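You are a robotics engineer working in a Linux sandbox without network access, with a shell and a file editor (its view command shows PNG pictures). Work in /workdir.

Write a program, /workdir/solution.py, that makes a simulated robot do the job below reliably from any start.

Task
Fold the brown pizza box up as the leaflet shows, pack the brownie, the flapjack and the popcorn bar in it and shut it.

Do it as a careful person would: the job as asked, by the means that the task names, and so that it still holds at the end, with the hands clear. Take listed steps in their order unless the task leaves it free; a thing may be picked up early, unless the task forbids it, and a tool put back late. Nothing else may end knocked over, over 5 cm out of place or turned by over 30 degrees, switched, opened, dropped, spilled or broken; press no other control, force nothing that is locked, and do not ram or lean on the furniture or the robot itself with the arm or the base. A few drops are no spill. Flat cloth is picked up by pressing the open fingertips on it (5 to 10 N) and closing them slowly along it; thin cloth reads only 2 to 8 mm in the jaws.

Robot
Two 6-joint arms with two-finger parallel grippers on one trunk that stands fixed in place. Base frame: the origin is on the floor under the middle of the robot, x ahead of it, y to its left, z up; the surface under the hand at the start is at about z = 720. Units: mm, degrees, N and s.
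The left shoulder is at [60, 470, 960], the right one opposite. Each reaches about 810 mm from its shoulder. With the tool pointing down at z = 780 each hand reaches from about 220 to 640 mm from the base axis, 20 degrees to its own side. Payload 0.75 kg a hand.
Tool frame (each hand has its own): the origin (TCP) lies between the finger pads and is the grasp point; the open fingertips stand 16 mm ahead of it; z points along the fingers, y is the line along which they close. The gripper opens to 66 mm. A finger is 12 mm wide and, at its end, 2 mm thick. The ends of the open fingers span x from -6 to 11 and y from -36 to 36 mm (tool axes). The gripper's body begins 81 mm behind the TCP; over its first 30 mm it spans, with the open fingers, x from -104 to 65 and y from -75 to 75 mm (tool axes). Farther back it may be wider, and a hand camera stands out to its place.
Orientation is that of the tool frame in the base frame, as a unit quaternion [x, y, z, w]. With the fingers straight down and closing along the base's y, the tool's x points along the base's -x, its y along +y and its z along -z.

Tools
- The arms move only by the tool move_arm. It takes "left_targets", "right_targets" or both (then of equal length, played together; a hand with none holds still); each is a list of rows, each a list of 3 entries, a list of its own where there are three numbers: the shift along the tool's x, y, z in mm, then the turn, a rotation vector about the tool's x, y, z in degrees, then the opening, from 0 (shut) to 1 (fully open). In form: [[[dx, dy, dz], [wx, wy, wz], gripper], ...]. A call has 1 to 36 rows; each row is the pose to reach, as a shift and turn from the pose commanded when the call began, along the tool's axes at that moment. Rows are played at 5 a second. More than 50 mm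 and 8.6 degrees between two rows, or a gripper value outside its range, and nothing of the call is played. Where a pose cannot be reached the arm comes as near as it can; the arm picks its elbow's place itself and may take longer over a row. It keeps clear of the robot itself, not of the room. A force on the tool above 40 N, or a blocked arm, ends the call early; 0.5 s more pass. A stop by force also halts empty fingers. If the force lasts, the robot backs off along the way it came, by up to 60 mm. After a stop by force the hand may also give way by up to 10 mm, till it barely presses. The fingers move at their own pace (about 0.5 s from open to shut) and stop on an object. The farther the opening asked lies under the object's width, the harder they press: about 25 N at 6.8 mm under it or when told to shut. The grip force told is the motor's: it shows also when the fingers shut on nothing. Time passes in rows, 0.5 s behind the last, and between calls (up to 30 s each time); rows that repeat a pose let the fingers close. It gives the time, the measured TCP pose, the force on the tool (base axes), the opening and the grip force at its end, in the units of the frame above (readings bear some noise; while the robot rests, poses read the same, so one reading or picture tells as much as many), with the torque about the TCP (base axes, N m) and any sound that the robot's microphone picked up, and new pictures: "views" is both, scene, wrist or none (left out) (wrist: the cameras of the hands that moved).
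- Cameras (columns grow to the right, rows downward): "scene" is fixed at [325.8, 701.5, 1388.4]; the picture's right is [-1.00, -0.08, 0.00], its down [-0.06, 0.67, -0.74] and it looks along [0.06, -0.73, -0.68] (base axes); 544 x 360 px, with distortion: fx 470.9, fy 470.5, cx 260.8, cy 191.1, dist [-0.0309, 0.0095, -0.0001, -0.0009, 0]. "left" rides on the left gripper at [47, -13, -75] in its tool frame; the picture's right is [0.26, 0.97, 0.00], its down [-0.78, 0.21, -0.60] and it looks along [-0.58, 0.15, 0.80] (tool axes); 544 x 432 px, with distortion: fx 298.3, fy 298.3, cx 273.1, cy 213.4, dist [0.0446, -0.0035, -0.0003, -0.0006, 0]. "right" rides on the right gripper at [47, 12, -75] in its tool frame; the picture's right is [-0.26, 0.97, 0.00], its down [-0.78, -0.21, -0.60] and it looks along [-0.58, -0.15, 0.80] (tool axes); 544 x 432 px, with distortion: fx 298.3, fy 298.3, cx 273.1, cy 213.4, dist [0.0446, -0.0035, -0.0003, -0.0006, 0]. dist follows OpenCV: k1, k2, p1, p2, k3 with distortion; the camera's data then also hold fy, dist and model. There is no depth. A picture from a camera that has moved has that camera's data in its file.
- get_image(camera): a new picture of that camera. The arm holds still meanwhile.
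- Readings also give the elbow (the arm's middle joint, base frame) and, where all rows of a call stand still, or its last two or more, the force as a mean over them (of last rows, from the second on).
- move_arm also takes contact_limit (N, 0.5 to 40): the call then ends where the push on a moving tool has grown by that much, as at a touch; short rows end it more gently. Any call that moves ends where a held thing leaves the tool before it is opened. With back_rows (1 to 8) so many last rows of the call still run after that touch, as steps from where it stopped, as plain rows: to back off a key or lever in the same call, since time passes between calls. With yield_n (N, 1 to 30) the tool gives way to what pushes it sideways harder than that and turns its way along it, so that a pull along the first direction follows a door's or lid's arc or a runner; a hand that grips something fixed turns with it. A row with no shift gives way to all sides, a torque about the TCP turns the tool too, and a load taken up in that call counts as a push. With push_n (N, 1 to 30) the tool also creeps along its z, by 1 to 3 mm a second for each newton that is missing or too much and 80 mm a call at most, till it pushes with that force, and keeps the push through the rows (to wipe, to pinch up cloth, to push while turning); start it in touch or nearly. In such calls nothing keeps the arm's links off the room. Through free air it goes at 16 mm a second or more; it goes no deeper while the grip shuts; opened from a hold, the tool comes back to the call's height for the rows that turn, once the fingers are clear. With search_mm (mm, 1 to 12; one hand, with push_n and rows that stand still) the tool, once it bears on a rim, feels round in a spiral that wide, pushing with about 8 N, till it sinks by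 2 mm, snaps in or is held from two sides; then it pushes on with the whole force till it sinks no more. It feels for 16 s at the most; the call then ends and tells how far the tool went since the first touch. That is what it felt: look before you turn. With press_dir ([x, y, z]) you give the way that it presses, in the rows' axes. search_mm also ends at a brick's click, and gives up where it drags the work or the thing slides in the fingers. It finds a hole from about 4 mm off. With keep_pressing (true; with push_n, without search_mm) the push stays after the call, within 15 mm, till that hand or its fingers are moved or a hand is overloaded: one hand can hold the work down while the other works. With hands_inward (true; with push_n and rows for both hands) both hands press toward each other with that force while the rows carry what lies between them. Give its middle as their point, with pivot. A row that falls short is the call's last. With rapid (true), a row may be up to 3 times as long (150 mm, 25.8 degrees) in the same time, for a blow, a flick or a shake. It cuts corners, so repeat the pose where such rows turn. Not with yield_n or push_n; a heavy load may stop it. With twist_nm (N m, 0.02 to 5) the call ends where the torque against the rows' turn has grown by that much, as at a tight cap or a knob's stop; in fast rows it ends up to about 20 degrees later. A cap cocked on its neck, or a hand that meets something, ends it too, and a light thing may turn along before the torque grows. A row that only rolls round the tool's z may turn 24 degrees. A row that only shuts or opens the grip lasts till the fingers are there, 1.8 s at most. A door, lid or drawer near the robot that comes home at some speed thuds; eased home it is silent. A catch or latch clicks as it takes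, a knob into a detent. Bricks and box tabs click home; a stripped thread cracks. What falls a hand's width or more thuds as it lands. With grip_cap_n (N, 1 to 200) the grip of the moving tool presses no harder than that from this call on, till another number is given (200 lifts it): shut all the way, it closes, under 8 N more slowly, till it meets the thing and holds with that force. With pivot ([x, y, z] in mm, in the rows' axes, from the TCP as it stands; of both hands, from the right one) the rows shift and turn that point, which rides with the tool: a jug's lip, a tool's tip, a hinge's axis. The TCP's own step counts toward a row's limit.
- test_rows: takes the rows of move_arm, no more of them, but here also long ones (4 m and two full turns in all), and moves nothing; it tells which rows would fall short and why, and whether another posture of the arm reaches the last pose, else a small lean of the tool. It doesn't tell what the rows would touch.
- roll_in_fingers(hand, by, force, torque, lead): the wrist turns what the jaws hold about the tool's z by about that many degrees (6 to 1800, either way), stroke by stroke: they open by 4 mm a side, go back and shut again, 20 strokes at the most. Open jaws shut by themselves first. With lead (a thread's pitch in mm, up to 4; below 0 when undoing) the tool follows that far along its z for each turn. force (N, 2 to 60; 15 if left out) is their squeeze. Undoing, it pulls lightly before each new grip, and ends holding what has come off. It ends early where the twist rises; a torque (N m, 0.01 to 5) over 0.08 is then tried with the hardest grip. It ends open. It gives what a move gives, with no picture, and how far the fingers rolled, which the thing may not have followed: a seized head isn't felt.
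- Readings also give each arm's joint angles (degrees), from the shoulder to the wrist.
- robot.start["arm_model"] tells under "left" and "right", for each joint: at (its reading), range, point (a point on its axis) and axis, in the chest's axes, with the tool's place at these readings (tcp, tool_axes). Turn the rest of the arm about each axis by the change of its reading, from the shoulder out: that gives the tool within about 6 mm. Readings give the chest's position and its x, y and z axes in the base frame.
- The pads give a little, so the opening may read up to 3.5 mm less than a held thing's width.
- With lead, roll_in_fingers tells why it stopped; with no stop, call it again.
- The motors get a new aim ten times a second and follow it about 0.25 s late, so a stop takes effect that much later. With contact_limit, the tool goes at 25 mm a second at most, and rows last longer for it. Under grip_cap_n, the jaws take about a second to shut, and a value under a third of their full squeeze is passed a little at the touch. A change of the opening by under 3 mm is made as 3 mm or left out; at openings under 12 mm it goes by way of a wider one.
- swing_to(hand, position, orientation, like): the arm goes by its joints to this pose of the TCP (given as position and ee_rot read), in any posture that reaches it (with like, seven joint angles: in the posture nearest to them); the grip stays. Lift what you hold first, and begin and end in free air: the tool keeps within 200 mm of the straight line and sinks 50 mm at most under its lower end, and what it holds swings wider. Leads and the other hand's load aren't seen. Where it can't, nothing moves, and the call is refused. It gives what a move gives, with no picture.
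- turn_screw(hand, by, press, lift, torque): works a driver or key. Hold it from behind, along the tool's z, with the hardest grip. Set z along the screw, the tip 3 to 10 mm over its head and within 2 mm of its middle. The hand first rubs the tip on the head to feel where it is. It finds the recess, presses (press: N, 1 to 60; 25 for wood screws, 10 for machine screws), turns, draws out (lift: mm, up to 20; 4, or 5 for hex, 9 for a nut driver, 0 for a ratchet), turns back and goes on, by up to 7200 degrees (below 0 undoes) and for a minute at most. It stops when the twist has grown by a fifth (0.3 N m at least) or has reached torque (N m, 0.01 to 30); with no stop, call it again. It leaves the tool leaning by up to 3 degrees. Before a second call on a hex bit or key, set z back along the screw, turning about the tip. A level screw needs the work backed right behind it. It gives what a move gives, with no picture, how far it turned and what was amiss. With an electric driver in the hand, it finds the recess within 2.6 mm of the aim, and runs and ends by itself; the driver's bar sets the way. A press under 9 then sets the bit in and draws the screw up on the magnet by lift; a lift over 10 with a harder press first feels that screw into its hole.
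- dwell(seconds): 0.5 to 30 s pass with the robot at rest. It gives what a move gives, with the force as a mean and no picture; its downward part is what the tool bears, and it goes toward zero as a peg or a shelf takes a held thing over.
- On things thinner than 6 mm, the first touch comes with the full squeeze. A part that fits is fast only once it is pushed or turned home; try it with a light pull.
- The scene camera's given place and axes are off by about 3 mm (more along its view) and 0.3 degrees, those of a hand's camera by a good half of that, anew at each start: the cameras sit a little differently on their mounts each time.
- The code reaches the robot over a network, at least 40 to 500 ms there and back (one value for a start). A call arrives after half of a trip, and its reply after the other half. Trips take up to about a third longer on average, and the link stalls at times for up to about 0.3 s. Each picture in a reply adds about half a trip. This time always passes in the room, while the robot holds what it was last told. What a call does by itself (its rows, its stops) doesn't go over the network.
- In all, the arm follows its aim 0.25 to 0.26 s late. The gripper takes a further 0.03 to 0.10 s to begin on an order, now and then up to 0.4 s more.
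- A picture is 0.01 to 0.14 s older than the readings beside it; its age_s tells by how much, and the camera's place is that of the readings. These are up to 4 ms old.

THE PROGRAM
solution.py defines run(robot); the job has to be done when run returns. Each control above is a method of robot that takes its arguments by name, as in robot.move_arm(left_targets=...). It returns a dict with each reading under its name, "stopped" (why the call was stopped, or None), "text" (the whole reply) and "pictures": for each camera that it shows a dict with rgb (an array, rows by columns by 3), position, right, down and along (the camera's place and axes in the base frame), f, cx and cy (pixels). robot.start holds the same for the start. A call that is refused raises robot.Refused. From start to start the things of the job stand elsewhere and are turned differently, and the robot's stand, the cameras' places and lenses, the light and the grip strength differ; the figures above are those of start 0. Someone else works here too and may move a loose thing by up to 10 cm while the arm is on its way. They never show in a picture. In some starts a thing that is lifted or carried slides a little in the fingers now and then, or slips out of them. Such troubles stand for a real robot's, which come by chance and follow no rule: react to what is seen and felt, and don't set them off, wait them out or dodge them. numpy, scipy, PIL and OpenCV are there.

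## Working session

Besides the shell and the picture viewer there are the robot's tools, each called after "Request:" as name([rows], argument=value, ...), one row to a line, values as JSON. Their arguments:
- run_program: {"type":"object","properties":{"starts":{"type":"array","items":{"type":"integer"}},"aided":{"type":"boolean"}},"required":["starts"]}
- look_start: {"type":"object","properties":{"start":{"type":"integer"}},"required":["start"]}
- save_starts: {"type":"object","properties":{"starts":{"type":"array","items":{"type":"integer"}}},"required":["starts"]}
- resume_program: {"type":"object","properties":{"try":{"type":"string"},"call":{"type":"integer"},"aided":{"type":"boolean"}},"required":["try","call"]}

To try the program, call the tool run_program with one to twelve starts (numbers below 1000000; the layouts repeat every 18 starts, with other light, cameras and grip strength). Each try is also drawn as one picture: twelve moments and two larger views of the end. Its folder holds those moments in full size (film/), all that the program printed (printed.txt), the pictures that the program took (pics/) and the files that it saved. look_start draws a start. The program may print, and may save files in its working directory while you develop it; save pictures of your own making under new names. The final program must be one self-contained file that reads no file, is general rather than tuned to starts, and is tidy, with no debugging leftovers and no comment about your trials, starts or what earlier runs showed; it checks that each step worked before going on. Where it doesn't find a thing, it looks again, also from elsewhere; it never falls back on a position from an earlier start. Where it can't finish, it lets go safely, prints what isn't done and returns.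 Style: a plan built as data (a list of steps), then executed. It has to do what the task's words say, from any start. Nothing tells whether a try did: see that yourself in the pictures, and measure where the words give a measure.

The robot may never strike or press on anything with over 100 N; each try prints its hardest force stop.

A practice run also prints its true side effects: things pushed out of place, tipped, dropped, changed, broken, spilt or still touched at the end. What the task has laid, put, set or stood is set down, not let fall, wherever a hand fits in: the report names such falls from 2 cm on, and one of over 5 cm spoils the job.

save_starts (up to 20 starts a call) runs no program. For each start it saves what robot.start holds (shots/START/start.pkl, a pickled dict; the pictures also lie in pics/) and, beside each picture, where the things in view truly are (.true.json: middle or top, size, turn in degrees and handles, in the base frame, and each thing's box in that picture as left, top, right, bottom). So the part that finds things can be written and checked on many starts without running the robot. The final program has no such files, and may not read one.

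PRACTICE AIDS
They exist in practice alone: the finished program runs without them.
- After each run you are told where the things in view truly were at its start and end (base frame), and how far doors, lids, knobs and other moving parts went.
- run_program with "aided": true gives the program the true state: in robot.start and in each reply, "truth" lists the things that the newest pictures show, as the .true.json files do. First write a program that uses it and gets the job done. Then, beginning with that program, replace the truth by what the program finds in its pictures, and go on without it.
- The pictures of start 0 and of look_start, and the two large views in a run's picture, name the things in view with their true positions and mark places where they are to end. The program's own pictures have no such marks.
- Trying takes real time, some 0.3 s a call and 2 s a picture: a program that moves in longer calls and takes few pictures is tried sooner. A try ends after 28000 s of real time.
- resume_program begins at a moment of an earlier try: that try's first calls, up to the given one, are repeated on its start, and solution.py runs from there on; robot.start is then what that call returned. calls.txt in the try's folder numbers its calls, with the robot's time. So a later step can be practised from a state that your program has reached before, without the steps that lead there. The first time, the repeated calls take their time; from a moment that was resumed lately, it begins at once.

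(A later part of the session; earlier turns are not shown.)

```bash
cd /workdir && cat src/p9_job.py
```

```text
# ------------------------------------------------------------------ the job

BEST_PLACE = vec(375, -50, 182)
LOOKOUTS = [{"left": vec(340, 230, 950), "right": vec(330, -150, 960)},
            {"right": vec(360, -260, 990), "left": vec(380, 140, 980)},
            {"left": vec(310, 340, 980), "right": vec(300, -40, 980)}]
FIRST_LOOKS = [("right", (0, 130, 0), 170, -60), ("right", (0, 40, 0), 130, 80), ("right", (-20, 120, 0), 90, 10),
               ("left", (0, -90, 0), 160, -90), ("left", (0, -110, 0), 110, -10), ("left", (0, -120, 0), 80, -140)]


class Job:
    """Carries out manoeuvres: chooses how, brings the box and the hands into place, and looks."""

    def __init__(self, robot):
        self.rig, self.room, self.release = Rig(robot), None, {}
        self.bars = self.rig.bars

    @property
    def box(self):
        return self.rig.tracker.box

    def obstacles(self, box, taking_bar=False):
        """The points that the whole arm keeps clear of, and those that the fingers may touch."""
        bars = [fill(bar.top, 12) for bar in self.bars.values()]
        return np.vstack([self.room.points] + bars * (not taking_bar)), np.vstack([box_points(box)] + bars * taking_bar)

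    def choose(self, manoeuvre, box, enough=1.0, least=0.5, other=()):
        """The first way with enough ease, else the easiest."""
        obstacles, best = self.obstacles(box, manoeuvre.away > 0), None
        for number, (hand, how) in enumerate(manoeuvre.choices(box)):
            if manoeuvre.failed.count(number) > 1:
                continue
            poses, hold = manoeuvre.poses(box, *how), None
            ease = self.room.ease(self.rig.arms[hand], poses, *obstacles, other, least)
            holder = manoeuvre.holder(other_hand(hand))
            if ease > least and holder:
                swept = np.vstack([arm_points(hand, pose) for pose in some(poses)])
                hold = self.choose(holder, box, enough, least, swept)
                ease = min(ease, hold.ease) if hold else least
            if ease > least:
                best, least = Way(number, ease, hand, how, hold), ease
                if ease >= enough:
                    break
        return best

    def leeway(self, manoeuvre, places):
        """For each place of the box, the most degrees that a way of doing it leaves to the joints' limits."""
        box, best = self.box, {}
        turns = np.array([turn(Z, yaw - box.yaw) for yaw in places[:, 2]])
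        solid, card = self.obstacles(box, manoeuvre.away > 0)
        origins = np.c_[places[:, :2], np.full(len(places), TABLE_Z)]
        for hand, how in manoeuvre.choices(box):
            poses = manoeuvre.poses(box, *how)
            away, poses = poses[:manoeuvre.away], some(poses[manoeuvre.away:])
            if (not away or self.room.ease(self.rig.arms[hand], away, solid, card) > 0.5) and all(
                    clearance(hand, pose, card, fingers=False) > 4 for pose in poses):
                leeway = self.rig.arms[hand].leeway(
                    [Pose(origins + turns @ (pose.pos - box.origin), turns @ pose.rot, 0) for pose in poses])
                best[hand] = np.maximum(leeway, best.get(hand, 0))
        for hand, holder in ((hand, manoeuvre.holder(other_hand(hand))) for hand in best):
            if holder:
                best[hand] = np.minimum(best[hand], self.leeway(holder, places))
        return np.max([np.zeros(len(places)), *best.values()], 0)

    def places_for(self, manoeuvre, sides):
        """Places of the box at which the manoeuvre may be possible, the most promising first."""
        box, weights = self.box, (1.3, 1, 3)
        yaws = range(152, 213, 6) if sides else [box.yaw]
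        places = np.array(list(product(np.arange(self.room.least_x, 500, 12), range(-270, 51, 20), yaws)))
        leeway = np.minimum(self.leeway(manoeuvre, places),
                            self.leeway(Clamp(HANDS, sides) if sides else Drag([]), places))
        gaps = self.room.gaps(box, places)
        costs = (np.linalg.norm((places - BEST_PLACE) * weights, axis=1) + 12 * np.maximum(12 - leeway, 0)
                 + 0.2 * np.linalg.norm((places - box.state[:3]) * weights, axis=1) + 6 * np.maximum(25 - gaps, 0))
        costs[(leeway < 4) | (gaps < 10)] = np.inf
        while costs.min() < np.inf:
            best = costs.argmin()
            yield places[best]
            costs += np.maximum(45 - np.linalg.norm((places - places[best]) * weights, axis=1), 0)
            costs[best] = np.inf

    def mover_to(self, place, sides):
        """The manoeuvre that slides the box there past other things, or None."""
        box = self.box
        least_gap = min(self.room.gaps(box, [box.state[:3]])[0] - 3, 8)
        for bow in ((0, 0, 0), (0, -25, 0), (-25, 0, 0), (-35, -50, 0)):
            stops = [(box.state[:3] + place) / 2 + bow, place]
            mover = Carry(sides, stops) if sides else Drag(stops)
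            if (self.room.gaps(box, [stage.state[:3] for stage in slide(box, stops)]).min() > least_gap
                    and self.choose(mover, box)):
                return mover
        return None

    def make_room(self, manoeuvre):
        """Slides the box to a good place at which the manoeuvre can be done."""
        sides, best, ease = [side for side in ("far side", "near side") if self.box[side] > 60], None, 0.6
        for place in islice(self.places_for(manoeuvre, sides), 60):
            mover = self.mover_to(place, sides)
            way = mover and self.choose(manoeuvre, slide(self.box, [place])[-1], 0.9, ease)
            if way:
                best, ease = mover, way.ease
                if ease >= 0.9:
                    break
        if best:
            self.attempt(best)
        return bool(best)

    def astray(self):
        """Whether the box has crept too near the table's edge or other things."""
        return self.box.origin[0] < self.room.least_x - 10 or self.room.gaps(self.box, [self.box.state[:3]])[0] < 7

    def travel(self, hand, goal):
        """Takes a hand through free air, parking the other if that is in the way."""
        if self.rig.arms[hand].pose.rows_to(goal, 0.1) == 1:
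            return
        other = self.rig.arms[other_hand(hand)]
        fixed = np.vstack(self.obstacles(self.box))
        points = np.vstack([fixed, arm_points(other.hand, other.pose)])
        clear = clearance(hand, goal, arm_points(other.hand, other.pose)) > 12
        way = route(self.rig.arms[hand], goal, points) if clear else None
        if way is None:
            aside = route(other, parked(other.hand), np.vstack([fixed, arm_points(hand, self.rig.arms[hand].pose)]))
            way = route(self.rig.arms[hand], goal, np.vstack([fixed, arm_points(other.hand, parked(other.hand))]))
            if not (aside and way):
                raise Trouble(f"the {hand} hand finds no free way")
            self.rig.move({other.hand: aside}, free=True)
        self.rig.move({hand: way}, free=True, grip_cap_n=200)

    def visit(self, look):
        """The view that this look gives, in a list; none if the hand cannot get there."""
        way = self.choose(look, self.box)
        with suppress(Trouble):
            if way:
                self.travel(look.hand, look.poses(self.box, *way.how)[0])
                return self.rig.views(look.hand)
        return []

    def survey(self):
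        """Finds the blank and what stands around it, from one lookout or the next."""
        views = self.rig.views(*CAMERAS)
        for lookout in LOOKOUTS:
            with suppress(Trouble):
                self.rig.tracker.forget()
                self.bars.clear()
                for hand, place in lookout.items():
                    self.rig.swing(hand, place, hand_rot(90, 15))
                return self.explore(self.rig.views("right", "left", "scene") + views)
        raise Trouble("the blank, the leaflet and the bars are not all to be seen")

    def explore(self, views):
        """Looks at the blank from several sides, which also tells how far the arms' readings are off."""
        if not self.rig.tracker.locate(views[:1], {}, 10, blank_candidates(views[0])):
            raise Trouble("the blank is not to be seen")
        self.furnish(views)
        for hand, point, height, toward in FIRST_LOOKS:
            seen = self.visit(Look.along(hand, self.box.to_base(point), height, toward))
            if seen:
                self.look(["scene"] * (height > 150), {}, 0.1, seen)
        if not self.furnish(views + self.visit(Look.along("left", self.bars["flapjack"].origin, 150, -20))):
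            raise Trouble("the leaflet or the tray is not to be seen")

    def furnish(self, views):
        """Puts the leaflet and the tray with its bars into the room; tells whether they showed clearly."""
        views = [self.rig.tracker.prepare(view) for view in views]
        leaflet, leaflet_score = LEAFLET.find(views, vec(self.box.origin[0] + 310, self.box.origin[1], -90), 300, 30)[0]
        tray, tray_score = TRAY.find(views, vec(440, 220, 0), 300, 180)[0]
        self.room = Room([fill(placed(PAGE, leaflet), 15), fill(placed(TRAY_RIM * (1, 1, -0.4), tray), 12)], self.box)
        for name, shift in ON_TRAY.items():
            self.bars[name] = Bar(vec(*placed(shift, tray)[:2], tray[2]), BAR_COLOURS[name],
                                  [view for view in views if view.name == "left"])
        return min(leaflet_score, tray_score) > 0.45

    def sees_box(self, views):
        return self.rig.tracker.locate(views, {}, 3)

    def look(self, cameras, ranges, slid=36, earlier=()):
        """Finds the box anew. Where that fails, it looks from elsewhere and searches farther."""
        rig = self.rig
        if rig.tracker.locate([*earlier, *rig.views(*cameras)], ranges, slid):
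            return
        rig.move({hand: [raised(hand, arm.pose, 150)] for hand, arm in rig.arms.items()}, pace=20, free=True)
        for hand, toward in (("left", -70), ("right", 60), ("left", -10), ("right", 0)):
            seen = self.visit(Look.along(hand, self.box.origin, 210, toward))
            if seen and rig.tracker.locate(seen + rig.views(other_hand(hand), "scene"), ranges, 125):
                return
        raise Trouble("the box is not to be found")

    def find_bar(self, name, sure=0.65):
        """Finds a bar near where it was, else farther off and from other sides."""
        bar, uncovered = self.bars[name], self.rig.tracker.prepare
        looks = (Look.along("left", bar.origin, 200, toward) for toward in (-20, -100, 60, -160))
        if not (bar.locate(uncovered(*self.rig.views("left")), 30, sure)
                or any(bar.locate(uncovered(view), 170) for look in looks for view in self.visit(look))):
            raise Trouble(f"the {name} is not to be found")

    def attempt(self, manoeuvre):
        way = self.choose(manoeuvre, self.box)
        if manoeuvre.wants_room and (way is None or self.astray()) and self.make_room(manoeuvre):
            return
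        if way is None:
            raise Trouble("there is no room for it")
        other = other_hand(way.hand)
        holder, poses = manoeuvre.holder(other), manoeuvre.poses(self.box, *way.how)
        stations = {other: holder.poses(self.box, *way.hold.how)[0]} if way.hold else {}
        stations[way.hand] = poses[0]
        idle = arm_points(other, self.rig.arms[other].pose)
        if not way.hold and min(clearance(way.hand, pose, idle) for pose in poses) < 40:
            self.travel(other, parked(other))
        for station in stations.items():
            self.travel(*station)
        manoeuvre.aim(self, list(stations))
        aimed = manoeuvre.poses(self.box, *way.how)[1]
        if np.linalg.norm(aimed.pos - poses[1].pos) > 10 or aimed.rot[:, 0] @ poses[1].rot[:, 0] < cos(8):
            return
        for station in stations.items():
            self.travel(*station)
        angles, failed = self.box.state[3:], manoeuvre.failed
        manoeuvre.failed += (way.number,)
        if way.hold:
            holder.perform(self, other, way.hold.how)
        manoeuvre.perform(self, way.hand, way.how)
        if max(self.box.state[3:] - angles) > 5:
            manoeuvre.failed = failed

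    def finish(self, hand, way, ranges, second_look=None):
        """Withdraws both hands and sees where the box is and where, within these ranges, its hinges are."""
        self.rig.move({hand: way}, pace=14, free=True)
        release, self.release = self.release, {}
        if release:
            self.rig.move(release, pace=20, free=True)
        views = self.rig.views(hand, *release) + (self.visit(second_look) if second_look else [])
        self.look(["scene"], ranges, earlier=views)

    def let_go(self):
        """Stops pressing, frees what the jaws hold and lifts both hands clear."""
        self.release = {}
        for hand, arm in sorted(self.rig.arms.items(), key=lambda item: item[1].pose.push.any()):
            for _ in range(3):
                with suppress(Trouble):
                    width = self.rig.measured(hand).opening
                    loose = arm.pose.but(opening=min(width + 10 * (width > 1), FULL_OPEN), push=(0, 0, 0))
                    up = raised(hand, loose, 130)
                    self.rig.move({hand: [loose] * 3 + [up, up.but(opening=FULL_OPEN)]},
                                  pace=12, checked=False, grip_cap_n=200)
                    self.rig.swing(hand, *arm.command)
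                    break

    def carry_out(self, manoeuvres):
        """Attempts the first of the manoeuvres that is not done, until the last one is."""
        while not manoeuvres[-1].done(self):
            manoeuvre = next(manoeuvre for manoeuvre in manoeuvres if not manoeuvre.done(self))
            if manoeuvre.tries == 0:
                raise Trouble("every try has failed")
            manoeuvre.tries -= 1
            try:
                self.attempt(manoeuvre)
            except Trouble:
                manoeuvre.recover(self)


def build_plan():
    """The steps in their order: what each is to achieve, and the manoeuvres that lead there."""
    return [
        ("fold the far side up", [Crease(["far side"], 12), Side("far side", 85.5, 151)]),
        ("fold the near side up", [Crease(["near side"], 12), Side("near side", 85.5, 149)]),
        ("fold the far back ear in", [Ear("far back ear", 86, 169)]),
        ("fold the near back ear in", [Ear("near back ear", 86, 169)]),
        ("fold the far front ear in", [Ear("far front ear", 81, 159)]),
        ("fold the near front ear in", [Ear("near front ear", 81, 160)]),
        ("fold the front up, over and down", [Crease(["top", "inner"], 10), Lock()]),
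        ("fold the far wing in", [Crease(["far wing"], 89)]),
        ("fold the near wing in", [Crease(["near wing"], 89)]),
        ("fold the flap in", [Crease(["flap"], 96)]),
        ("fold the back wall up", [Prise(), Lid(26, [(14, 10), (84, 12)])]),
        ("pack the brownie", [Nudge("brownie"), Pack("brownie", 56)]),
        ("pack the flapjack", [Nudge("flapjack"), Pack("flapjack", 7)]),
        ("pack the popcorn bar", [Nudge("popcorn bar"), Pack("popcorn bar", -41)]),
        ("shut the lid", [Lid(174, [(14, 10), (86, 14), (88, 60), (90, 90)])]),
    ]


def run(robot):
    job, plan = Job(robot), build_plan()
    try:
        job.survey()
        while plan:
            job.carry_out(plan[0][1])
            plan.pop(0)
        print("The box is folded, packed and shut.")
    except Trouble as trouble:
        job.let_go()
        print(f"Stopped because {trouble}. Not done: {'; '.join(goal for goal, _ in plan)}.")
```

```bash
cd /workdir && cat src/p7_fold.py
```

```text
# -------------------------------------------------------------- manoeuvres

def rest_angle(bent):
    """The angle that a crease springs back to."""
    return max(0.6 * (bent - 14), 0)


Way = namedtuple("Way", "number ease hand how hold")
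OWN_SIDE = {"left": -90, "right": 90}


def between(keys, step):
    """Rows of angles that lead from key to key, by at most this step."""
    keys = np.array(keys, float)
    return np.vstack([keys[0]] + [np.linspace(a, b, int(np.ceil(abs(b - a).max() / step)) + 1)[1:]
                                  for a, b in zip(keys, keys[1:])])


def slide(box, stops):
    """The box on its way from place (x, y, yaw) to place."""
    return [Box(np.r_[stage / (1, 1, 6), box.state[3:]])
            for stage in between(np.array([box.state[:3], *stops]) * (1, 1, 6), 22)]


def letting_go(hand, pose):
    loose = pose.but(push=(0, 0, 0))
    up = raised(hand, loose.but(opening=30), 105)
    return [loose, loose.but(2 * Z), loose.but(2 * Z, opening=30), up, up.but(opening=FULL_OPEN)]


def other_hand(hand):
    return HANDS[hand == "left"]


class Manoeuvre:
    """A piece of work for one hand, which can be done in several ways.

    choices() lists the ways, best first; poses() gives the poses of one of them, beginning with the
    one from which the hand looks. All but the first `away` of them go with the box.
    """
    tries, away, failed, wants_room = 9, 0, (), True

    def holder(self, hand):
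        """How this other hand holds the box meanwhile, if it has to."""
        return None

    def ranges(self, box):
        """The angles between which the hinges that it moves may end."""
        return {}

    def aim(self, job, hands):
        job.look(hands, {}, slid=3)

    def recover(self, job):
        job.let_go()
        job.look(CAMERAS, self.ranges(job.box))


class Pin(Manoeuvre):
    """Shut fingers pin the bottom to the table."""

    def __init__(self, hand, places):
        self.hand, self.places = hand, places

    def choices(self, box):
        away, card = OWN_SIDE[self.hand], box_points(box)
        for place, lean, off, closing in product(self.places, (20, 34), (0, 35, -35), (90, -90, 0, 180)):
            how = vec(*place, CARD), hand_rot(away + off + closing, lean, away + off)
            if clearance(self.hand, Pose.at(box, *how, 0), card[card[:, 2] > TABLE_Z + 15]) > 2:
                yield self.hand, how

    def poses(self, box, place, rot):
        down = Pose.at(box, place, rot, 0)
        return [down.but(92 * Z, opening=FULL_OPEN), down.but(17 * Z), down, down.but(push=-18 * Z)]

    def perform(self, job, hand, how):
        _, above, *down = self.poses(job.box, *how)
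        job.rig.move({hand: [above]}, pace=15, free=True)
        job.rig.move({hand: down}, pace=6)
        job.release = {hand: [down[0], raised(hand, down[0], 105).but(opening=FULL_OPEN)]}


class Clamp(Manoeuvre):
    """The fingers take a standing side by its rim, and lean it out so that its ears clear the floor."""
    LEANING = 81.0

    def __init__(self, hands, sides):
        self.hands, self.sides = hands, sides

    def choices(self, box):
        for lean, v, hand, side, closing in product((15, 30, 42), (50, 15), self.hands, self.sides, (0, 180)):
            yield hand, (side, v * sin(OWN_SIDE[hand]), hand_rot(closing, lean, OWN_SIDE[hand]))

    def grip(self, box, side, v, rot):
        sign = np.sign(PANELS[INDEX[side]].corners[0, 0])
        return Pose.at(box, box.on_panel(side, sign * (SIDE_U + 35), v), turn(Y, sign * (86 - box[side])) @ rot, 0)

    def poses(self, box, side, *how):
        grip, leaning, upright = (self.grip(box.folded({side: angle}), side, *how)
                                  for angle in (box[side], min(box[side], self.LEANING), 93))
        return [grip.but(65 * Z, opening=FULL_OPEN), grip.but(opening=36), grip, grip.but(push=-10 * Z),
                leaning.but(push=-10 * Z), Pose(upright.pos, grip.rot, 0, -10 * Z)]

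    def perform(self, job, hand, how):
        _, around, *way, upright = self.poses(job.box, *how)
        job.rig.move({hand: [around]}, pace=15, free=True)
        job.rig.move({hand: way}, pace=12)
        job.release = {hand: [upright] * 2 + letting_go(hand, upright)}


class Carry(Clamp):
    """Slides the box over the table by a standing side."""
    wants_room = False

    def __init__(self, sides, stops):
        super().__init__(HANDS[::-1], sides)
        self.stops = stops

    def poses(self, box, *how):
        return super().poses(box, *how)[:3] + [self.grip(stage, *how).but(Z) for stage in slide(box, self.stops)]

    def perform(self, job, hand, how):
        _, around, *way = self.poses(job.box, *how)
        job.rig.move({hand: [around]}, pace=15, free=True)
        job.rig.move({hand: way}, pace=12, carrying=True)
        job.rig.tracker.expect(slide(job.box, self.stops)[-1], [0])
        job.finish(hand, letting_go(hand, way[-1]), {})


class Look(Manoeuvre):
    """Aims a hand's camera at a point, with the fingertips at a given height above it."""

    def __init__(self, hand, target, height, rots):
        self.hand, self.target, self.height, self.rots = hand, target, height, rots

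    @staticmethod
    def along(hand, target, height, toward):
        """The look about along this bearing."""
        home = bearing(SHOULDER[hand] - target)
        return Look(hand, target, height, [hand_rot(toward + off + 90, lean, home)
                                           for lean, off in product((0, 20, 35), (0, 30, -30, 60, -60, 100, -100))])

    def choices(self, box):
        return ((self.hand, (rot,)) for rot in self.rots)

    def poses(self, box, rot):
        sight = rot @ (-0.5, 0, 1)
        return [Pose(self.target + sight * self.height / sight[2] - rot @ TIP, rot, FULL_OPEN)]


class Drag(Manoeuvre):
    """Both open fingertips press on the bottom and slide the box over the table."""
    wants_room, PRESS = False, 13.0

    def __init__(self, stops):
        self.stops = stops

    def choices(self, box):
        for lean, hand, v, off, closing in product((0, 22), HANDS[::-1], (0, 40, -40), (0, 35, -35), (90, -90)):
            yield hand, (v, hand_rot(OWN_SIDE[hand] + off + closing, lean, OWN_SIDE[hand] + off))

    def poses(self, box, v, rot):
        return ([Pose.at(box, vec(0, v, 90), rot, FULL_OPEN)]
                + [Pose.at(stage, vec(0, v, CARD), rot, FULL_OPEN) for stage in slide(box, self.stops)])

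    def perform(self, job, hand, how):
        _, *way = self.poses(job.box, *how)
        job.rig.move({hand: [way[0].but(12 * Z)]}, pace=15, free=True)
        job.rig.move({hand: [way[0], way[0].but(push=-self.PRESS * Z)]}, pace=6, hold=1)
        job.rig.move({hand: [b.but(push=self.PRESS * (0.4 * unit(b.pos - a.pos) - Z)) for a, b in zip(way, way[1:])]},
                     pace=10)
        job.rig.tracker.expect(slide(job.box, self.stops)[-1], [0])
        job.finish(hand, [way[-1].but(push=-self.PRESS * Z), way[-1], raised(hand, way[-1], 150)], {})


class Crease(Manoeuvre):
    """One fingertip pins the card behind a crease. The hand rolls about it and closes, so that the
    other finger takes the panel's edge up and over. Each stroke leaves the panel standing higher."""
    tries, TILT, ROLL, PRESS, FLAT = 22, 2.5, 35.0, 20.0, 8.0

    def __init__(self, hinges, wanted):
        self.hinges, self.wanted = hinges, wanted
        first, last = (PANELS[INDEX[hinges[k]]] for k in (0, -1))
        self.out = -first.outward[-1]
        reach = (last.corners - first.corners[0]) @ self.out
        self.width = reach.max()
        self.middle = last.corners[reach > self.width - 1].mean(0) - self.width * self.out + CARD / 2 * Z

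    def angle(self, box):
        return sum(box[name] for name in self.hinges)

    def done(self, job):
        return self.angle(job.box) + job.box["front"] * ("top" in self.hinges) >= self.wanted

    def ranges(self, box):
        start = self.angle(box)
        most = max(start, rest_angle(self.stroke(start)[1][-1][0])) + (35 if start < self.FLAT else 20)
        return {self.hinges[0]: (box[self.hinges[0]] - np.clip(start, 2, 12), most)}

    def stroke(self, start):
        """How far behind the crease the pin stands, and the panel's angle, the roll and the opening in turn."""
        flat, start = start < self.FLAT, start if start > 4 else 0
        behind = FULL_OPEN - (4.5 if self.width > 45 else 6) - self.width * (cos(start) + 0.03 * sin(start))
        behind, roll, stages = min(behind, self.width + 10), -self.TILT, []
        end = 120 if start < 52 else 172 if start < 80 else 179
        for angle in start + np.r_[0, 0.9, 1.8, 3, 4.8, 7, 10, np.linspace(13, end - start, int(end - start) // 6)]:
            along, outward = vec(cos(angle), sin(angle)), vec(sin(angle), -cos(angle))
            edge = vec(behind, -CARD / 2) + CARD / 2 * outward + self.width * along
            if not stages:
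                depth = edge @ (-sin(roll), cos(roll)) if start < 45 else 14
            if not stages or angle < 84 + max(roll for _, roll, _ in stages):
                if stages and angle - roll > 55 and depth > 10:
                    depth -= 0.55 * (angle - stages[-1][0])
                roll = np.clip(bearing(edge) - np.degrees(np.arcsin(depth / np.linalg.norm(edge))), roll, self.ROLL)
                opening, depth = edge @ (cos(roll), sin(roll)), edge @ (-sin(roll), cos(roll))
                stages.append((angle, roll, opening - 0.1 * depth))
                if roll >= self.ROLL - 3 * flat and angle - roll < 47:
                    break
            else:
                tip = edge - depth * along
                stages.append((angle, bearing(tip), np.linalg.norm(tip)))
        return behind, stages

    def choices(self, box):
        for along, hand, flip in product((0, 20, -20, 40, -40), HANDS[::-1], (1, -1)):
            if len(self.hinges) == 1 or abs(along) <= 20:
                yield hand, (along, flip)

    def pose(self, box, how, behind, roll, opening):
        along, flip = how
        sideways = np.cross(Z, self.out)
        rot = turn(sideways, -roll) @ np.column_stack([flip * sideways, flip * self.out, -Z])
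        pin = self.middle + along * sideways - behind * self.out
        return Pose.at(box, pin + opening / 2 * flip * rot[:, 1], rot, opening)

    def poses(self, box, *how):
        behind, stages = self.stroke(self.angle(box))
        down = self.pose(box, how, behind, -self.TILT, FULL_OPEN)
        return ([down.but(Z * (35 + self.width * sin(min(self.angle(box), 90)))), down]
                + [self.pose(box, how, behind, roll, opening) for _, roll, opening in stages[6:]])

    def perform(self, job, hand, how):
        box, rig, start = job.box, job.rig, self.angle(job.box)
        behind, stages = self.stroke(start)
        down, out = self.poses(box, *how)[1], box.axes @ self.out
        toward = unit((SHOULDER[hand] - down.pos)[:2]) @ out[:2]
        wedging, slack = max(toward, 0) / self.ROLL, max(-toward, 0) * (start < 45)

        def pressed(angle, roll, opening, squeeze):
            """An arm presses harder of itself while it stretches, and less while it draws in."""
            inward = np.interp(angle, (25, 60, 140, 170), (0, 4, 5, 0)) if start >= self.FLAT else 6 - 2 * slack
            return self.pose(box, how, behind, roll, opening).but(
                0, max(opening - squeeze, 0), (11 * wedging * roll - 10 * slack - self.PRESS) * Z - inward * out)

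        rig.move({hand: [down.but(12 * Z)]}, pace=15, free=True)
        rig.move({hand: [down, down.but(push=-self.PRESS * Z)]}, pace=6, hold=1)
        squeeze = FULL_OPEN if start < self.FLAT else 12 if start < 45 else 4
        closing = [down.but(0, max(stages[0][2] - squeeze, 0), -(self.PRESS + 3 * slack) * Z)] * 2
        if start < 45:
            rig.move({hand: closing + [pressed(*stage, squeeze) for stage in stages[:4]]}, grip_cap_n=6)
        if self.FLAT <= start < 45:
            squeeze = np.clip(stages[3][2] - rig.measured(hand).opening + 3, 1, 9)
        rig.move({hand: [pressed(*stage, squeeze) for stage in stages[3 * (start < 45):]]},
                 pace=6, hold=20 * (start > 75 or len(self.hinges) > 1), grip_cap_n=8.5 if start < self.FLAT else 12)
        width = rig.measured(hand).opening
        behind -= (stages[-1][2] - width) / 2
        back = [(roll, opening + 4) for angle, roll, opening in stages[::-2] if angle > 121] or [(stages[-1][1], width)]
        back = [self.pose(box, how, behind, *stage).but(push=8 * (wedging * stage[0] - 1) * Z)
                for stage in between(back + [(back[-1][0] - 5, FULL_OPEN)], 9)]
        rig.arms[hand].pose.opening = back[0].opening = width + 4
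        aslant = Look(hand, box.to_base(self.middle - 15 * self.out), 110,
                      [self.pose(box, how, 0, roll, 0).rot for roll in (24, 30, 16, -16)])
        job.finish(hand, back + [back[-1].but(45 * Z, push=(0, 0, 0)), down.but(100 * Z)], self.ranges(box), aslant)
        self.wanted -= start > max(self.wanted - 8, 70)


class Sweep(Manoeuvre):
    """A finger takes a panel round its crease, well past the angle that it is to keep."""

    def __init__(self, name, wanted, bend):
        self.name, self.wanted, self.bend = name, wanted, bend
        self.side, self.signs = PANELS[INDEX[name]].parent, np.sign(PANELS[INDEX[name]].corners[0, :2])

    def done(self, job):
        return job.box[self.name] >= self.wanted

    def ranges(self, box):
        return {self.name: (max(box[self.name] - 25, -2), 110)}

    def perform(self, job, hand, how):
        start = job.box[self.name]
        above, *way = self.poses(job.box, *how)
        job.rig.move({hand: [above.but(opening=way[0].opening)] * 2 + way[:1]}, pace=15, free=True)
        self.overbend(job.rig, hand, way, start)
        back = [pose.but(push=(0, 0, 0)) for pose in way[:-9:-1]]
        up = raised(hand, back[-1], 90)
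        job.finish(hand, back + [up, raised(hand, up.but(opening=FULL_OPEN), 130)], self.ranges(job.box))
        self.wanted -= start > self.wanted - 8


class Side(Sweep):
    """The outer finger of the open hand lifts a side by its raised edge and pulls it over."""

    def holder(self, hand):
        return Pin(hand, [(-u * self.signs[0], v * sin(OWN_SIDE[hand])) for u, v in ((20, 25), (40, 45), (20, 65))])

    def choices(self, box):
        for tilt, hand, lean, v, closing in product((10, 0), HANDS[::-1], (10, 25), (25, 50, 0), (180, 0)):
            rot = turn(Y, tilt * self.signs[0]) @ hand_rot(closing, lean, OWN_SIDE[hand])
            yield hand, (v * sin(OWN_SIDE[hand]), rot)

    def poses(self, box, v, rot):
        out, start, poses = self.signs[0] * X, box[self.name], []
        finger = FULL_OPEN / 2 * rot[:, 1] * np.sign(rot[:, 1] @ out)
        for angle in np.linspace(start, self.bend + 3 * (start > 70), 15):
            along, inward = cos(angle) * out + sin(angle) * Z, cos(angle) * Z - sin(angle) * out
            edge = SIDE_U * out + vec(0, v, CARD / 2) + WALL * along - CARD / 2 * inward
< truncated lines 318-349 >
...EAR_V + 30), above) for above in (0, 1))
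            inward = face - rim
            tip = rim + 22 * rot[:, 2]
            tip -= inward * (max((section @ inward).max(), 4) + (tip - rim) @ inward + CARD / 2)
            poses.append(Pose.at(box, tip, rot, 0, inward * 1.5 * bool(poses)))
        return [poses[0].but(60 * Z, opening=FULL_OPEN)] + poses

    def overbend(self, rig, hand, way, start):
        rig.move({hand: way}, pace=8, hold=25 if start > 65 else 5)


class Lock(Manoeuvre):
    """One finger lifts the front and pushes the inner wall over and down, the other backs the front
    wall. They then take the double wall low down and close with a lift, so that the tabs pass over
    the floor and drop into their slots."""
    latched, HINGES = False, ("front", "top", "inner")
    ARC = [(10, 32, 12), (45, 68, 14), (62, 70, 12), (76, 70, 12), (83, 84, 12), (87, 96, 22), (89, 96, 48)]
    TUCK = [(89, 96, 58, -7), (90, 80, 84, -2), (90, 68, 104, 3), (90, 68, 112, 5), (90, 90, 90, -7)]

    def holder(self, hand):
        return Pin(hand, [(u, 45) for u in (0, 35, -35)])

    def done(self, job):
        return self.latched or (self.tries < 7 and sum(job.box[name] for name in self.HINGES) > 263)

    def ranges(self, box):
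        return {name: (89, 90) if self.latched else (0, 98) for name in self.HINGES}

    def choices(self, box):
        for first_lean, pitch, u, flip in product((26, 10), (0, 12, -12), (0, 20, -20), (90, -90)):
            yield "left", (u, hand_rot(flip, pitch), first_lean)

    def pose(self, box, u, rot, angles, depth, lean):
        """The inner finger lies this deep on the inner wall, the outer one near the front wall."""
        stage, slope = box.folded(dict(zip(self.HINGES, angles))), sum(angles)
        face = max(slope, 80)
        tip = stage.on_panel("inner", u, INNER_EDGE, -CARD / 2) - depth * vec(0, -cos(face), sin(face))
        across, inward = vec(0, cos(lean), sin(lean)), vec(0, sin(angles[0]), cos(angles[0]))
        backing = (tip - stage.on_panel("front", u, -WALL_V, -CARD / 2)) @ inward / (across @ inward)
        opening = min(backing + np.interp(angles[0], (50, 70), (20, 2)), np.interp(slope, (80, 135), (0, 60)))
        push = np.interp(slope, (50, 150, 210, 250), (3, 3, 5, 0)) * vec(0, sin(np.clip(slope, 80, 150)), cos(slope))
        return Pose.at(box, tip - (opening / 2 + 2 * (slope < 140)) * across, turn(X, lean) @ rot, opening, push)

    def poses(self, box, u, rot, first_lean):
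        start = [box[name] for name in self.HINGES]
        depth = np.clip(box.on_panel("inner", u, INNER_EDGE)[2] - 4, 4, 16)
        poses = [self.pose(box, u, rot, angles, depth,
                           np.interp(angles.sum(), (80, 140, 175, 235), (first_lean, 42, 36, 0)))
                 for angles in between(np.maximum([start, *self.ARC], start), 7)]
        poses += [self.pose(box, u, rot, angles, 6, lean) for *angles, lean in self.TUCK]
        before = poses[0].but(-12 * box.axes[:, 1], push=(0, 0, 0))
        return [before.but(60 * Z, opening=FULL_OPEN), before] + poses

    def perform(self, job, hand, how):
        rig = job.rig
        above, before, *way = self.poses(job.box, *how)
        low, *tuck, seat = way[-len(self.TUCK):]
        rig.move({hand: [above.but(opening=before.opening)] * 3 + [before]}, pace=15, free=True, grip_cap_n=200)
        clicks, arc = rig.clicks, way[:-len(self.TUCK)]
        for part in (arc[:-8], arc[-8:-6], arc[-6:-4], arc[-4:]):
            rig.move({hand: part}, pace=6)
            if rig.measured(hand).pos[2] > rig.arms[hand].pose.pos[2] + 13:
                break
        else:
            self.tuck(rig, hand, low, tuck)
            self.seat(rig, hand, tuck[-1], seat, job.box.axes[:, 1])
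        self.latched, last = rig.clicks > clicks, rig.arms[hand].pose
        last = last.but(opening=max(last.opening, 22), push=(0, 0, 0))
        if self.latched:
            ridge = Pose.at(job.box, vec(how[0], 5.5 - WALL_V, WALL + CARD), how[1], 0)
            rig.move({hand: [last] * 2 + [ridge.but(16 * Z, 22)] + [ridge.but(16 * Z)] * 2}, pace=14)
            rig.move({hand: [ridge, ridge.but(push=-25 * Z)]}, pace=6, hold=4)
            last = ridge
        job.finish(hand, [last] * 2 + [raised(hand, last, 110), raised(hand, last.but(opening=FULL_OPEN), 140)],
                   self.ranges(job.box))

    @staticmethod
    def tuck(rig, hand, low, way):
        for _ in range(4):
            rig.move({hand: [low.but(push=-5 * Z)]}, pace=5, hold=2)
            lack = np.clip((rig.measured(hand).pos - low.pos)[2], -3, 9)
            rig.move({hand: [low.but(push=-(5 + lack) * Z)]}, hold=10)
            rig.move({hand: [pose.but(opening=max(pose.opening - 12, 0)) for pose in way]}, pace=2, hold=2)
            if rig.measured(hand).opening < 13:
                break

    @staticmethod
    def seat(rig, hand, tight, seated, backward):
        """Shut on the double wall, the hand rolls so that the inner finger works the tabs down till they click."""
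        clicks = rig.clicks
        for push in (14, 24, 24, 28, 14, 28, 28, 28):
            rig.move({hand: [tight.but(0, 0, -4 * backward)] * 3 + [seated.but(0, 0, -4 * backward - push * Z)]},
                     pace=2, hold=push // 3)
            if rig.clicks > clicks:
                break
            rig.move({hand: [seated.but(opening=0), seated.but(opening=14), tight.but(-Z, 14)]}, pace=6)


class Prise(Manoeuvre):
    """The fingers take a standing wing lightly and bend the lid up, so that a finger can get under it."""
    ARC = [(7, 5), (14, 10), (24, 10), (34, 10), (44, 10)]

    def holder(self, hand):
        return Pin(hand, [(u, v) for v, u in product((-20, -35), (0, 35, -35))])

    def done(self, job):
        return job.box.on_panel("lid", 0, FLAP_V)[2] >= 24

    def ranges(self, box):
        return {"back": (0, 34), "lid": (-2, 25)}

    def choices(self, box):
        for pitch, tilt, wing, flip in product((0, -12), (4, 14, -6), ("near wing", "far wing"), (0, 180)):
            yield "right", (wing, pitch, tilt, flip)

    def poses(self, box, wing, pitch, tilt, flip):
        sign = np.sign(PANELS[INDEX[wing]].corners[0, 0])
        way = [Pose.at(box, box.folded({"back": back, "lid": lid, wing: 99}).on_panel(wing, sign * (WING_U + 24), 265),
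                       turn(X, pitch + (back + lid) / 2) @ turn(Y, -sign * tilt) @ hand_rot(flip), 0)
               for back, lid in [(box["back"], box["lid"])] * 2 + self.ARC]
        return [way[0].but(65 * Z, opening=FULL_OPEN), way[0].but(opening=30)] + way

    def perform(self, job, hand, how):
        _, around, *way = self.poses(job.box, *how)
        job.rig.move({hand: [around]}, pace=15, free=True)
        job.rig.move({hand: way}, pace=9, hold=15, carrying=True, grip_cap_n=8)
        job.rig.move({hand: way[:-5:-1]}, pace=12)
        loose = way[-4].but(opening=30)
        job.finish(hand, [loose] * 2 + [loose.but(-40 * loose.rot[:, 2]), loose.but(-80 * loose.rot[:, 2], FULL_OPEN)],
                   self.ranges(job.box))


class Lid(Manoeuvre):
    """The outer finger of the open hand takes the lid's far edge along the arc of its two creases."""

    def __init__(self, wanted, arc):
        self.wanted, self.arc = wanted, arc

    def holder(self, hand):
        return Prise().holder(hand) if self.wanted < 90 else None

    def done(self, job):
        return job.box["back"] + job.box["lid"] >= self.wanted

    def ranges(self, box):
        return {"back": (0, self.arc[-1][0] + 3), "lid": (-2, max(self.arc[-1][1] + 5, 30))}

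    def choices(self, box):
        for tilt, pitch, u, flip in product((10, 20), (0, 15), (0, 25), (90, -90)):
            yield "right", (u, turn(X, -tilt) @ hand_rot(flip, pitch))

    def poses(self, box, u, rot):
        start = vec(box["back"], box["lid"])
        depth = min(box.on_panel("lid", u, FLAP_V)[2] - 5, 22)
        finger, poses = FULL_OPEN / 2 * rot[:, 1] * np.sign(rot[1, 1]), []
        for back, lid in between([start, *np.maximum(self.arc, np.minimum(start + 14, (80, 88)))], 4):
            slope = back + lid
            overlap = np.interp(slope, (45, 70), (3, 0))
            edge = box.folded({"back": back, "lid": lid}).on_panel("lid", u, FLAP_V + CARD / 2 - overlap, -CARD / 2)
            tip = edge - depth * turn(X, max(slope, 75))[:, 1]
            push = turn(X, slope) @ (0, -overlap, np.interp(slope, (172, 180), (1, 9)))
            poses.append(Pose.at(box, tip - finger, rot, FULL_OPEN, push))
        before = poses[0].but(14 * box.axes @ turn(X, max(start.sum() - 90, 0))[:, 1], push=(0, 0, 0))
        return [before.but(55 * Z), before] + poses

    def perform(self, job, hand, how):
        _, before, *way = self.poses(job.box, *how)
        job.rig.move({hand: [before]}, pace=15, free=True)
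        job.rig.move({hand: way}, pace=9, hold=5)
        back = [pose.but(push=(0, 0, 0)) for pose in way[:-min(len(way), 13):-2]]
        job.finish(hand, back + [back[-1].but(50 * Z)], self.ranges(job.box),
                   Look.along("left", job.box.to_base((0, -30, 0)), 190, job.box.yaw + 90))


class Pack(Manoeuvre):
    """The left hand takes a bar gently by its long sides and sets it down across the box."""
    away = 2
    GRIP, OPEN, TIP_HEIGHT, LIFT = 4.0, 56.0, 10.0, 68.0
    SLANTS, PITCHES = (0, 10, -10, 16, -16, 21, -21), (0, 15, -15, 25, -25, 36, -36)

    def __init__(self, name, v):
        self.name, self.v, self.bar, self.grasp = name, v, None, None

    def done(self, job):
        """The bar is to lie in its place; the more tries that takes, the farther off it may be."""
        self.bar = job.bars[self.name]
        return bool(np.all(abs(job.box.to_box(self.bar.top)[:, :2] - (0, self.v)) < (76, 40 - self.tries)))

    def aim(self, job, hands):
        job.find_bar(self.name)

    def choices(self, box):
        for slant, roll, pitch, take, put in product(self.SLANTS, (0, 10, 18), self.PITCHES, (0, 180), (0, 180)):
            if roll == 0 or self.v > 0:
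                yield "left", (hand_rot(90, pitch), turn(X, slant) @ turn(Z, take), turn(X, roll) @ turn(Z, put))

    @classmethod
    def taking(cls, bar, rot):
        """The hand above the bar, and with its jaws around it."""
        around = Pose.at(bar, max(cls.TIP_HEIGHT, 4 + cls.OPEN / 2 * abs(rot[2, 1])) * Z, rot, cls.OPEN)
        return [around.but(80 * Z, opening=FULL_OPEN), around]

    def poses(self, box, rot, take, put):
        foot = vec(0, self.v, CARD + BAR[1] / 2 * abs(put[2, 1]))
        down = Pose.at(box, foot + self.TIP_HEIGHT * put[:, 2], put @ rot, 0)
        return [*self.taking(self.bar, take @ rot), down.but(self.LIFT * Z), down]

    def perform(self, job, hand, how):
        rig = job.rig
        _, around, over, _ = self.poses(job.box, *how)
        rig.move({hand: [around.but(25 * Z)]}, pace=15, free=True)
        rig.move({hand: [around]}, pace=8)
        self.grasp = Pose.at(self.bar, self.TIP_HEIGHT * Z, how[1] @ how[0], 0)
        rig.move({hand: [self.grasp]}, hold=8, grip_cap_n=self.GRIP)
        self.carry(rig, over)
        held = over.pos + block((-75, 75), (-24, 24), (-8, 36)) @ over.rot.T
        if not rig.tracker.locate(rig.views(*HANDS, screens=[held]), {}, 3) and self.tries > 5:
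            raise Trouble("the box is no longer where it was")
        self.set_down(rig, self.poses(job.box, *how)[-1])
        job.look([hand, "scene"], {})
        job.find_bar(self.name, sure=0.4)

    def holds(self, rig):
        """Whether the jaws have the bar, which is taken to have come as far as the hand."""
        now = rig.measured("left")
        self.bar.put(vec(*(now.pos + now.rot @ TIP)[:2], bearing(now.rot[:, 0])))
        return 15 < now.opening < self.OPEN - 6

    def carry(self, rig, goal):
        arm = rig.arms["left"]
        up = arm.pose.but(Z * max(goal.pos[2] - arm.pose.pos[2], 0))
        for way in ([arm.pose.but(10 * Z)], [up] + arm.swing(up, goal)):
            rig.move({"left": way}, pace=18, free=len(way) > 1, carrying=True)
            if not self.holds(rig):
                raise Trouble(f"the jaws do not hold the {self.name}")

    def set_down(self, rig, down):
        rig.move({"left": [down.but(20 * Z)]}, pace=12, free=True, carrying=True)
        rig.move({"left": [down, down.but(push=-1.5 * Z)]}, pace=6)
        self.holds(rig)
        self.grasp, loose = None, down.but(opening=max(rig.measured("left").opening, BAR[1]) + 6)
        out = loose.but(-50 * loose.rot[:, 2])
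        rig.move({"left": [loose] * 5 + [out, raised("left", out, 125).but(opening=FULL_OPEN)]}, pace=12, free=True)

    def recover(self, job):
        """A bar that is still in the jaws goes back to where it lay."""
        if self.grasp and self.holds(job.rig):
            with suppress(Trouble):
                self.carry(job.rig, self.grasp.but(self.LIFT * Z))
                self.set_down(job.rig, self.grasp)
        self.grasp = None
        super().recover(job)
        job.find_bar(self.name)


class Nudge(Manoeuvre):
    """Both fingertips push a bar that the hand cannot take sideways, to where it can."""
    tries, away, wants_room = 4, 3, False

    def __init__(self, name):
        self.name, self.bar, self.shifts = name, None, []

    def ease(self, job, shift):
        bar, obstacles, best = copy(self.bar), job.obstacles(job.box, True), 0
        bar.put(bar.place + shift * bar.axes[:, 1])
        for slant, pitch, closing in product(Pack.SLANTS, Pack.PITCHES, (90, -90)):
            if best < 1:
                poses = Pack.taking(bar, turn(X, slant) @ hand_rot(closing, pitch))
                best = max(best, job.room.ease(job.rig.arms["left"], poses, *obstacles, least=best))
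        return best

    def done(self, job):
        self.bar = job.bars[self.name]
        if self.ease(job, 0) > 0.6:
            return True
        self.shifts = [1.4 * shift for shift in (12, -12, 25, -25, 45, -45, 70, -70) if self.ease(job, shift) > 0.6]
        return False

    def aim(self, job, hands):
        job.find_bar(self.name)

    def choices(self, box):
        for shift, lean, closing in product(self.shifts, (0, 20, 35, 45, 55), (0, 180)):
            yield "left", (shift, hand_rot(closing, lean, np.sign(shift) * 90))

    def poses(self, box, shift, rot):
        touch = -np.sign(shift) * (BAR[1] / 2 + 5 + 11 * abs(rot[1, 2] / rot[2, 2]))
        before, after = (Pose.at(self.bar, vec(0, touch + way, 14), rot, FULL_OPEN) for way in (-8 * np.sign(shift), shift))
        return [before.but(60 * Z), before, after]

    def perform(self, job, hand, how):
        _, before, after = self.poses(job.box, *how)
        job.rig.move({hand: [before]}, pace=12, free=True)
        job.rig.move({hand: [after, after.toward(before, 0.15)]}, pace=6)
        self.bar.put(self.bar.place + how[0] * self.bar.axes[:, 1])
        job.rig.move({hand: [raised(hand, job.rig.arms[hand].pose, 110)]}, pace=15, free=True)
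        job.find_bar(self.name)
```

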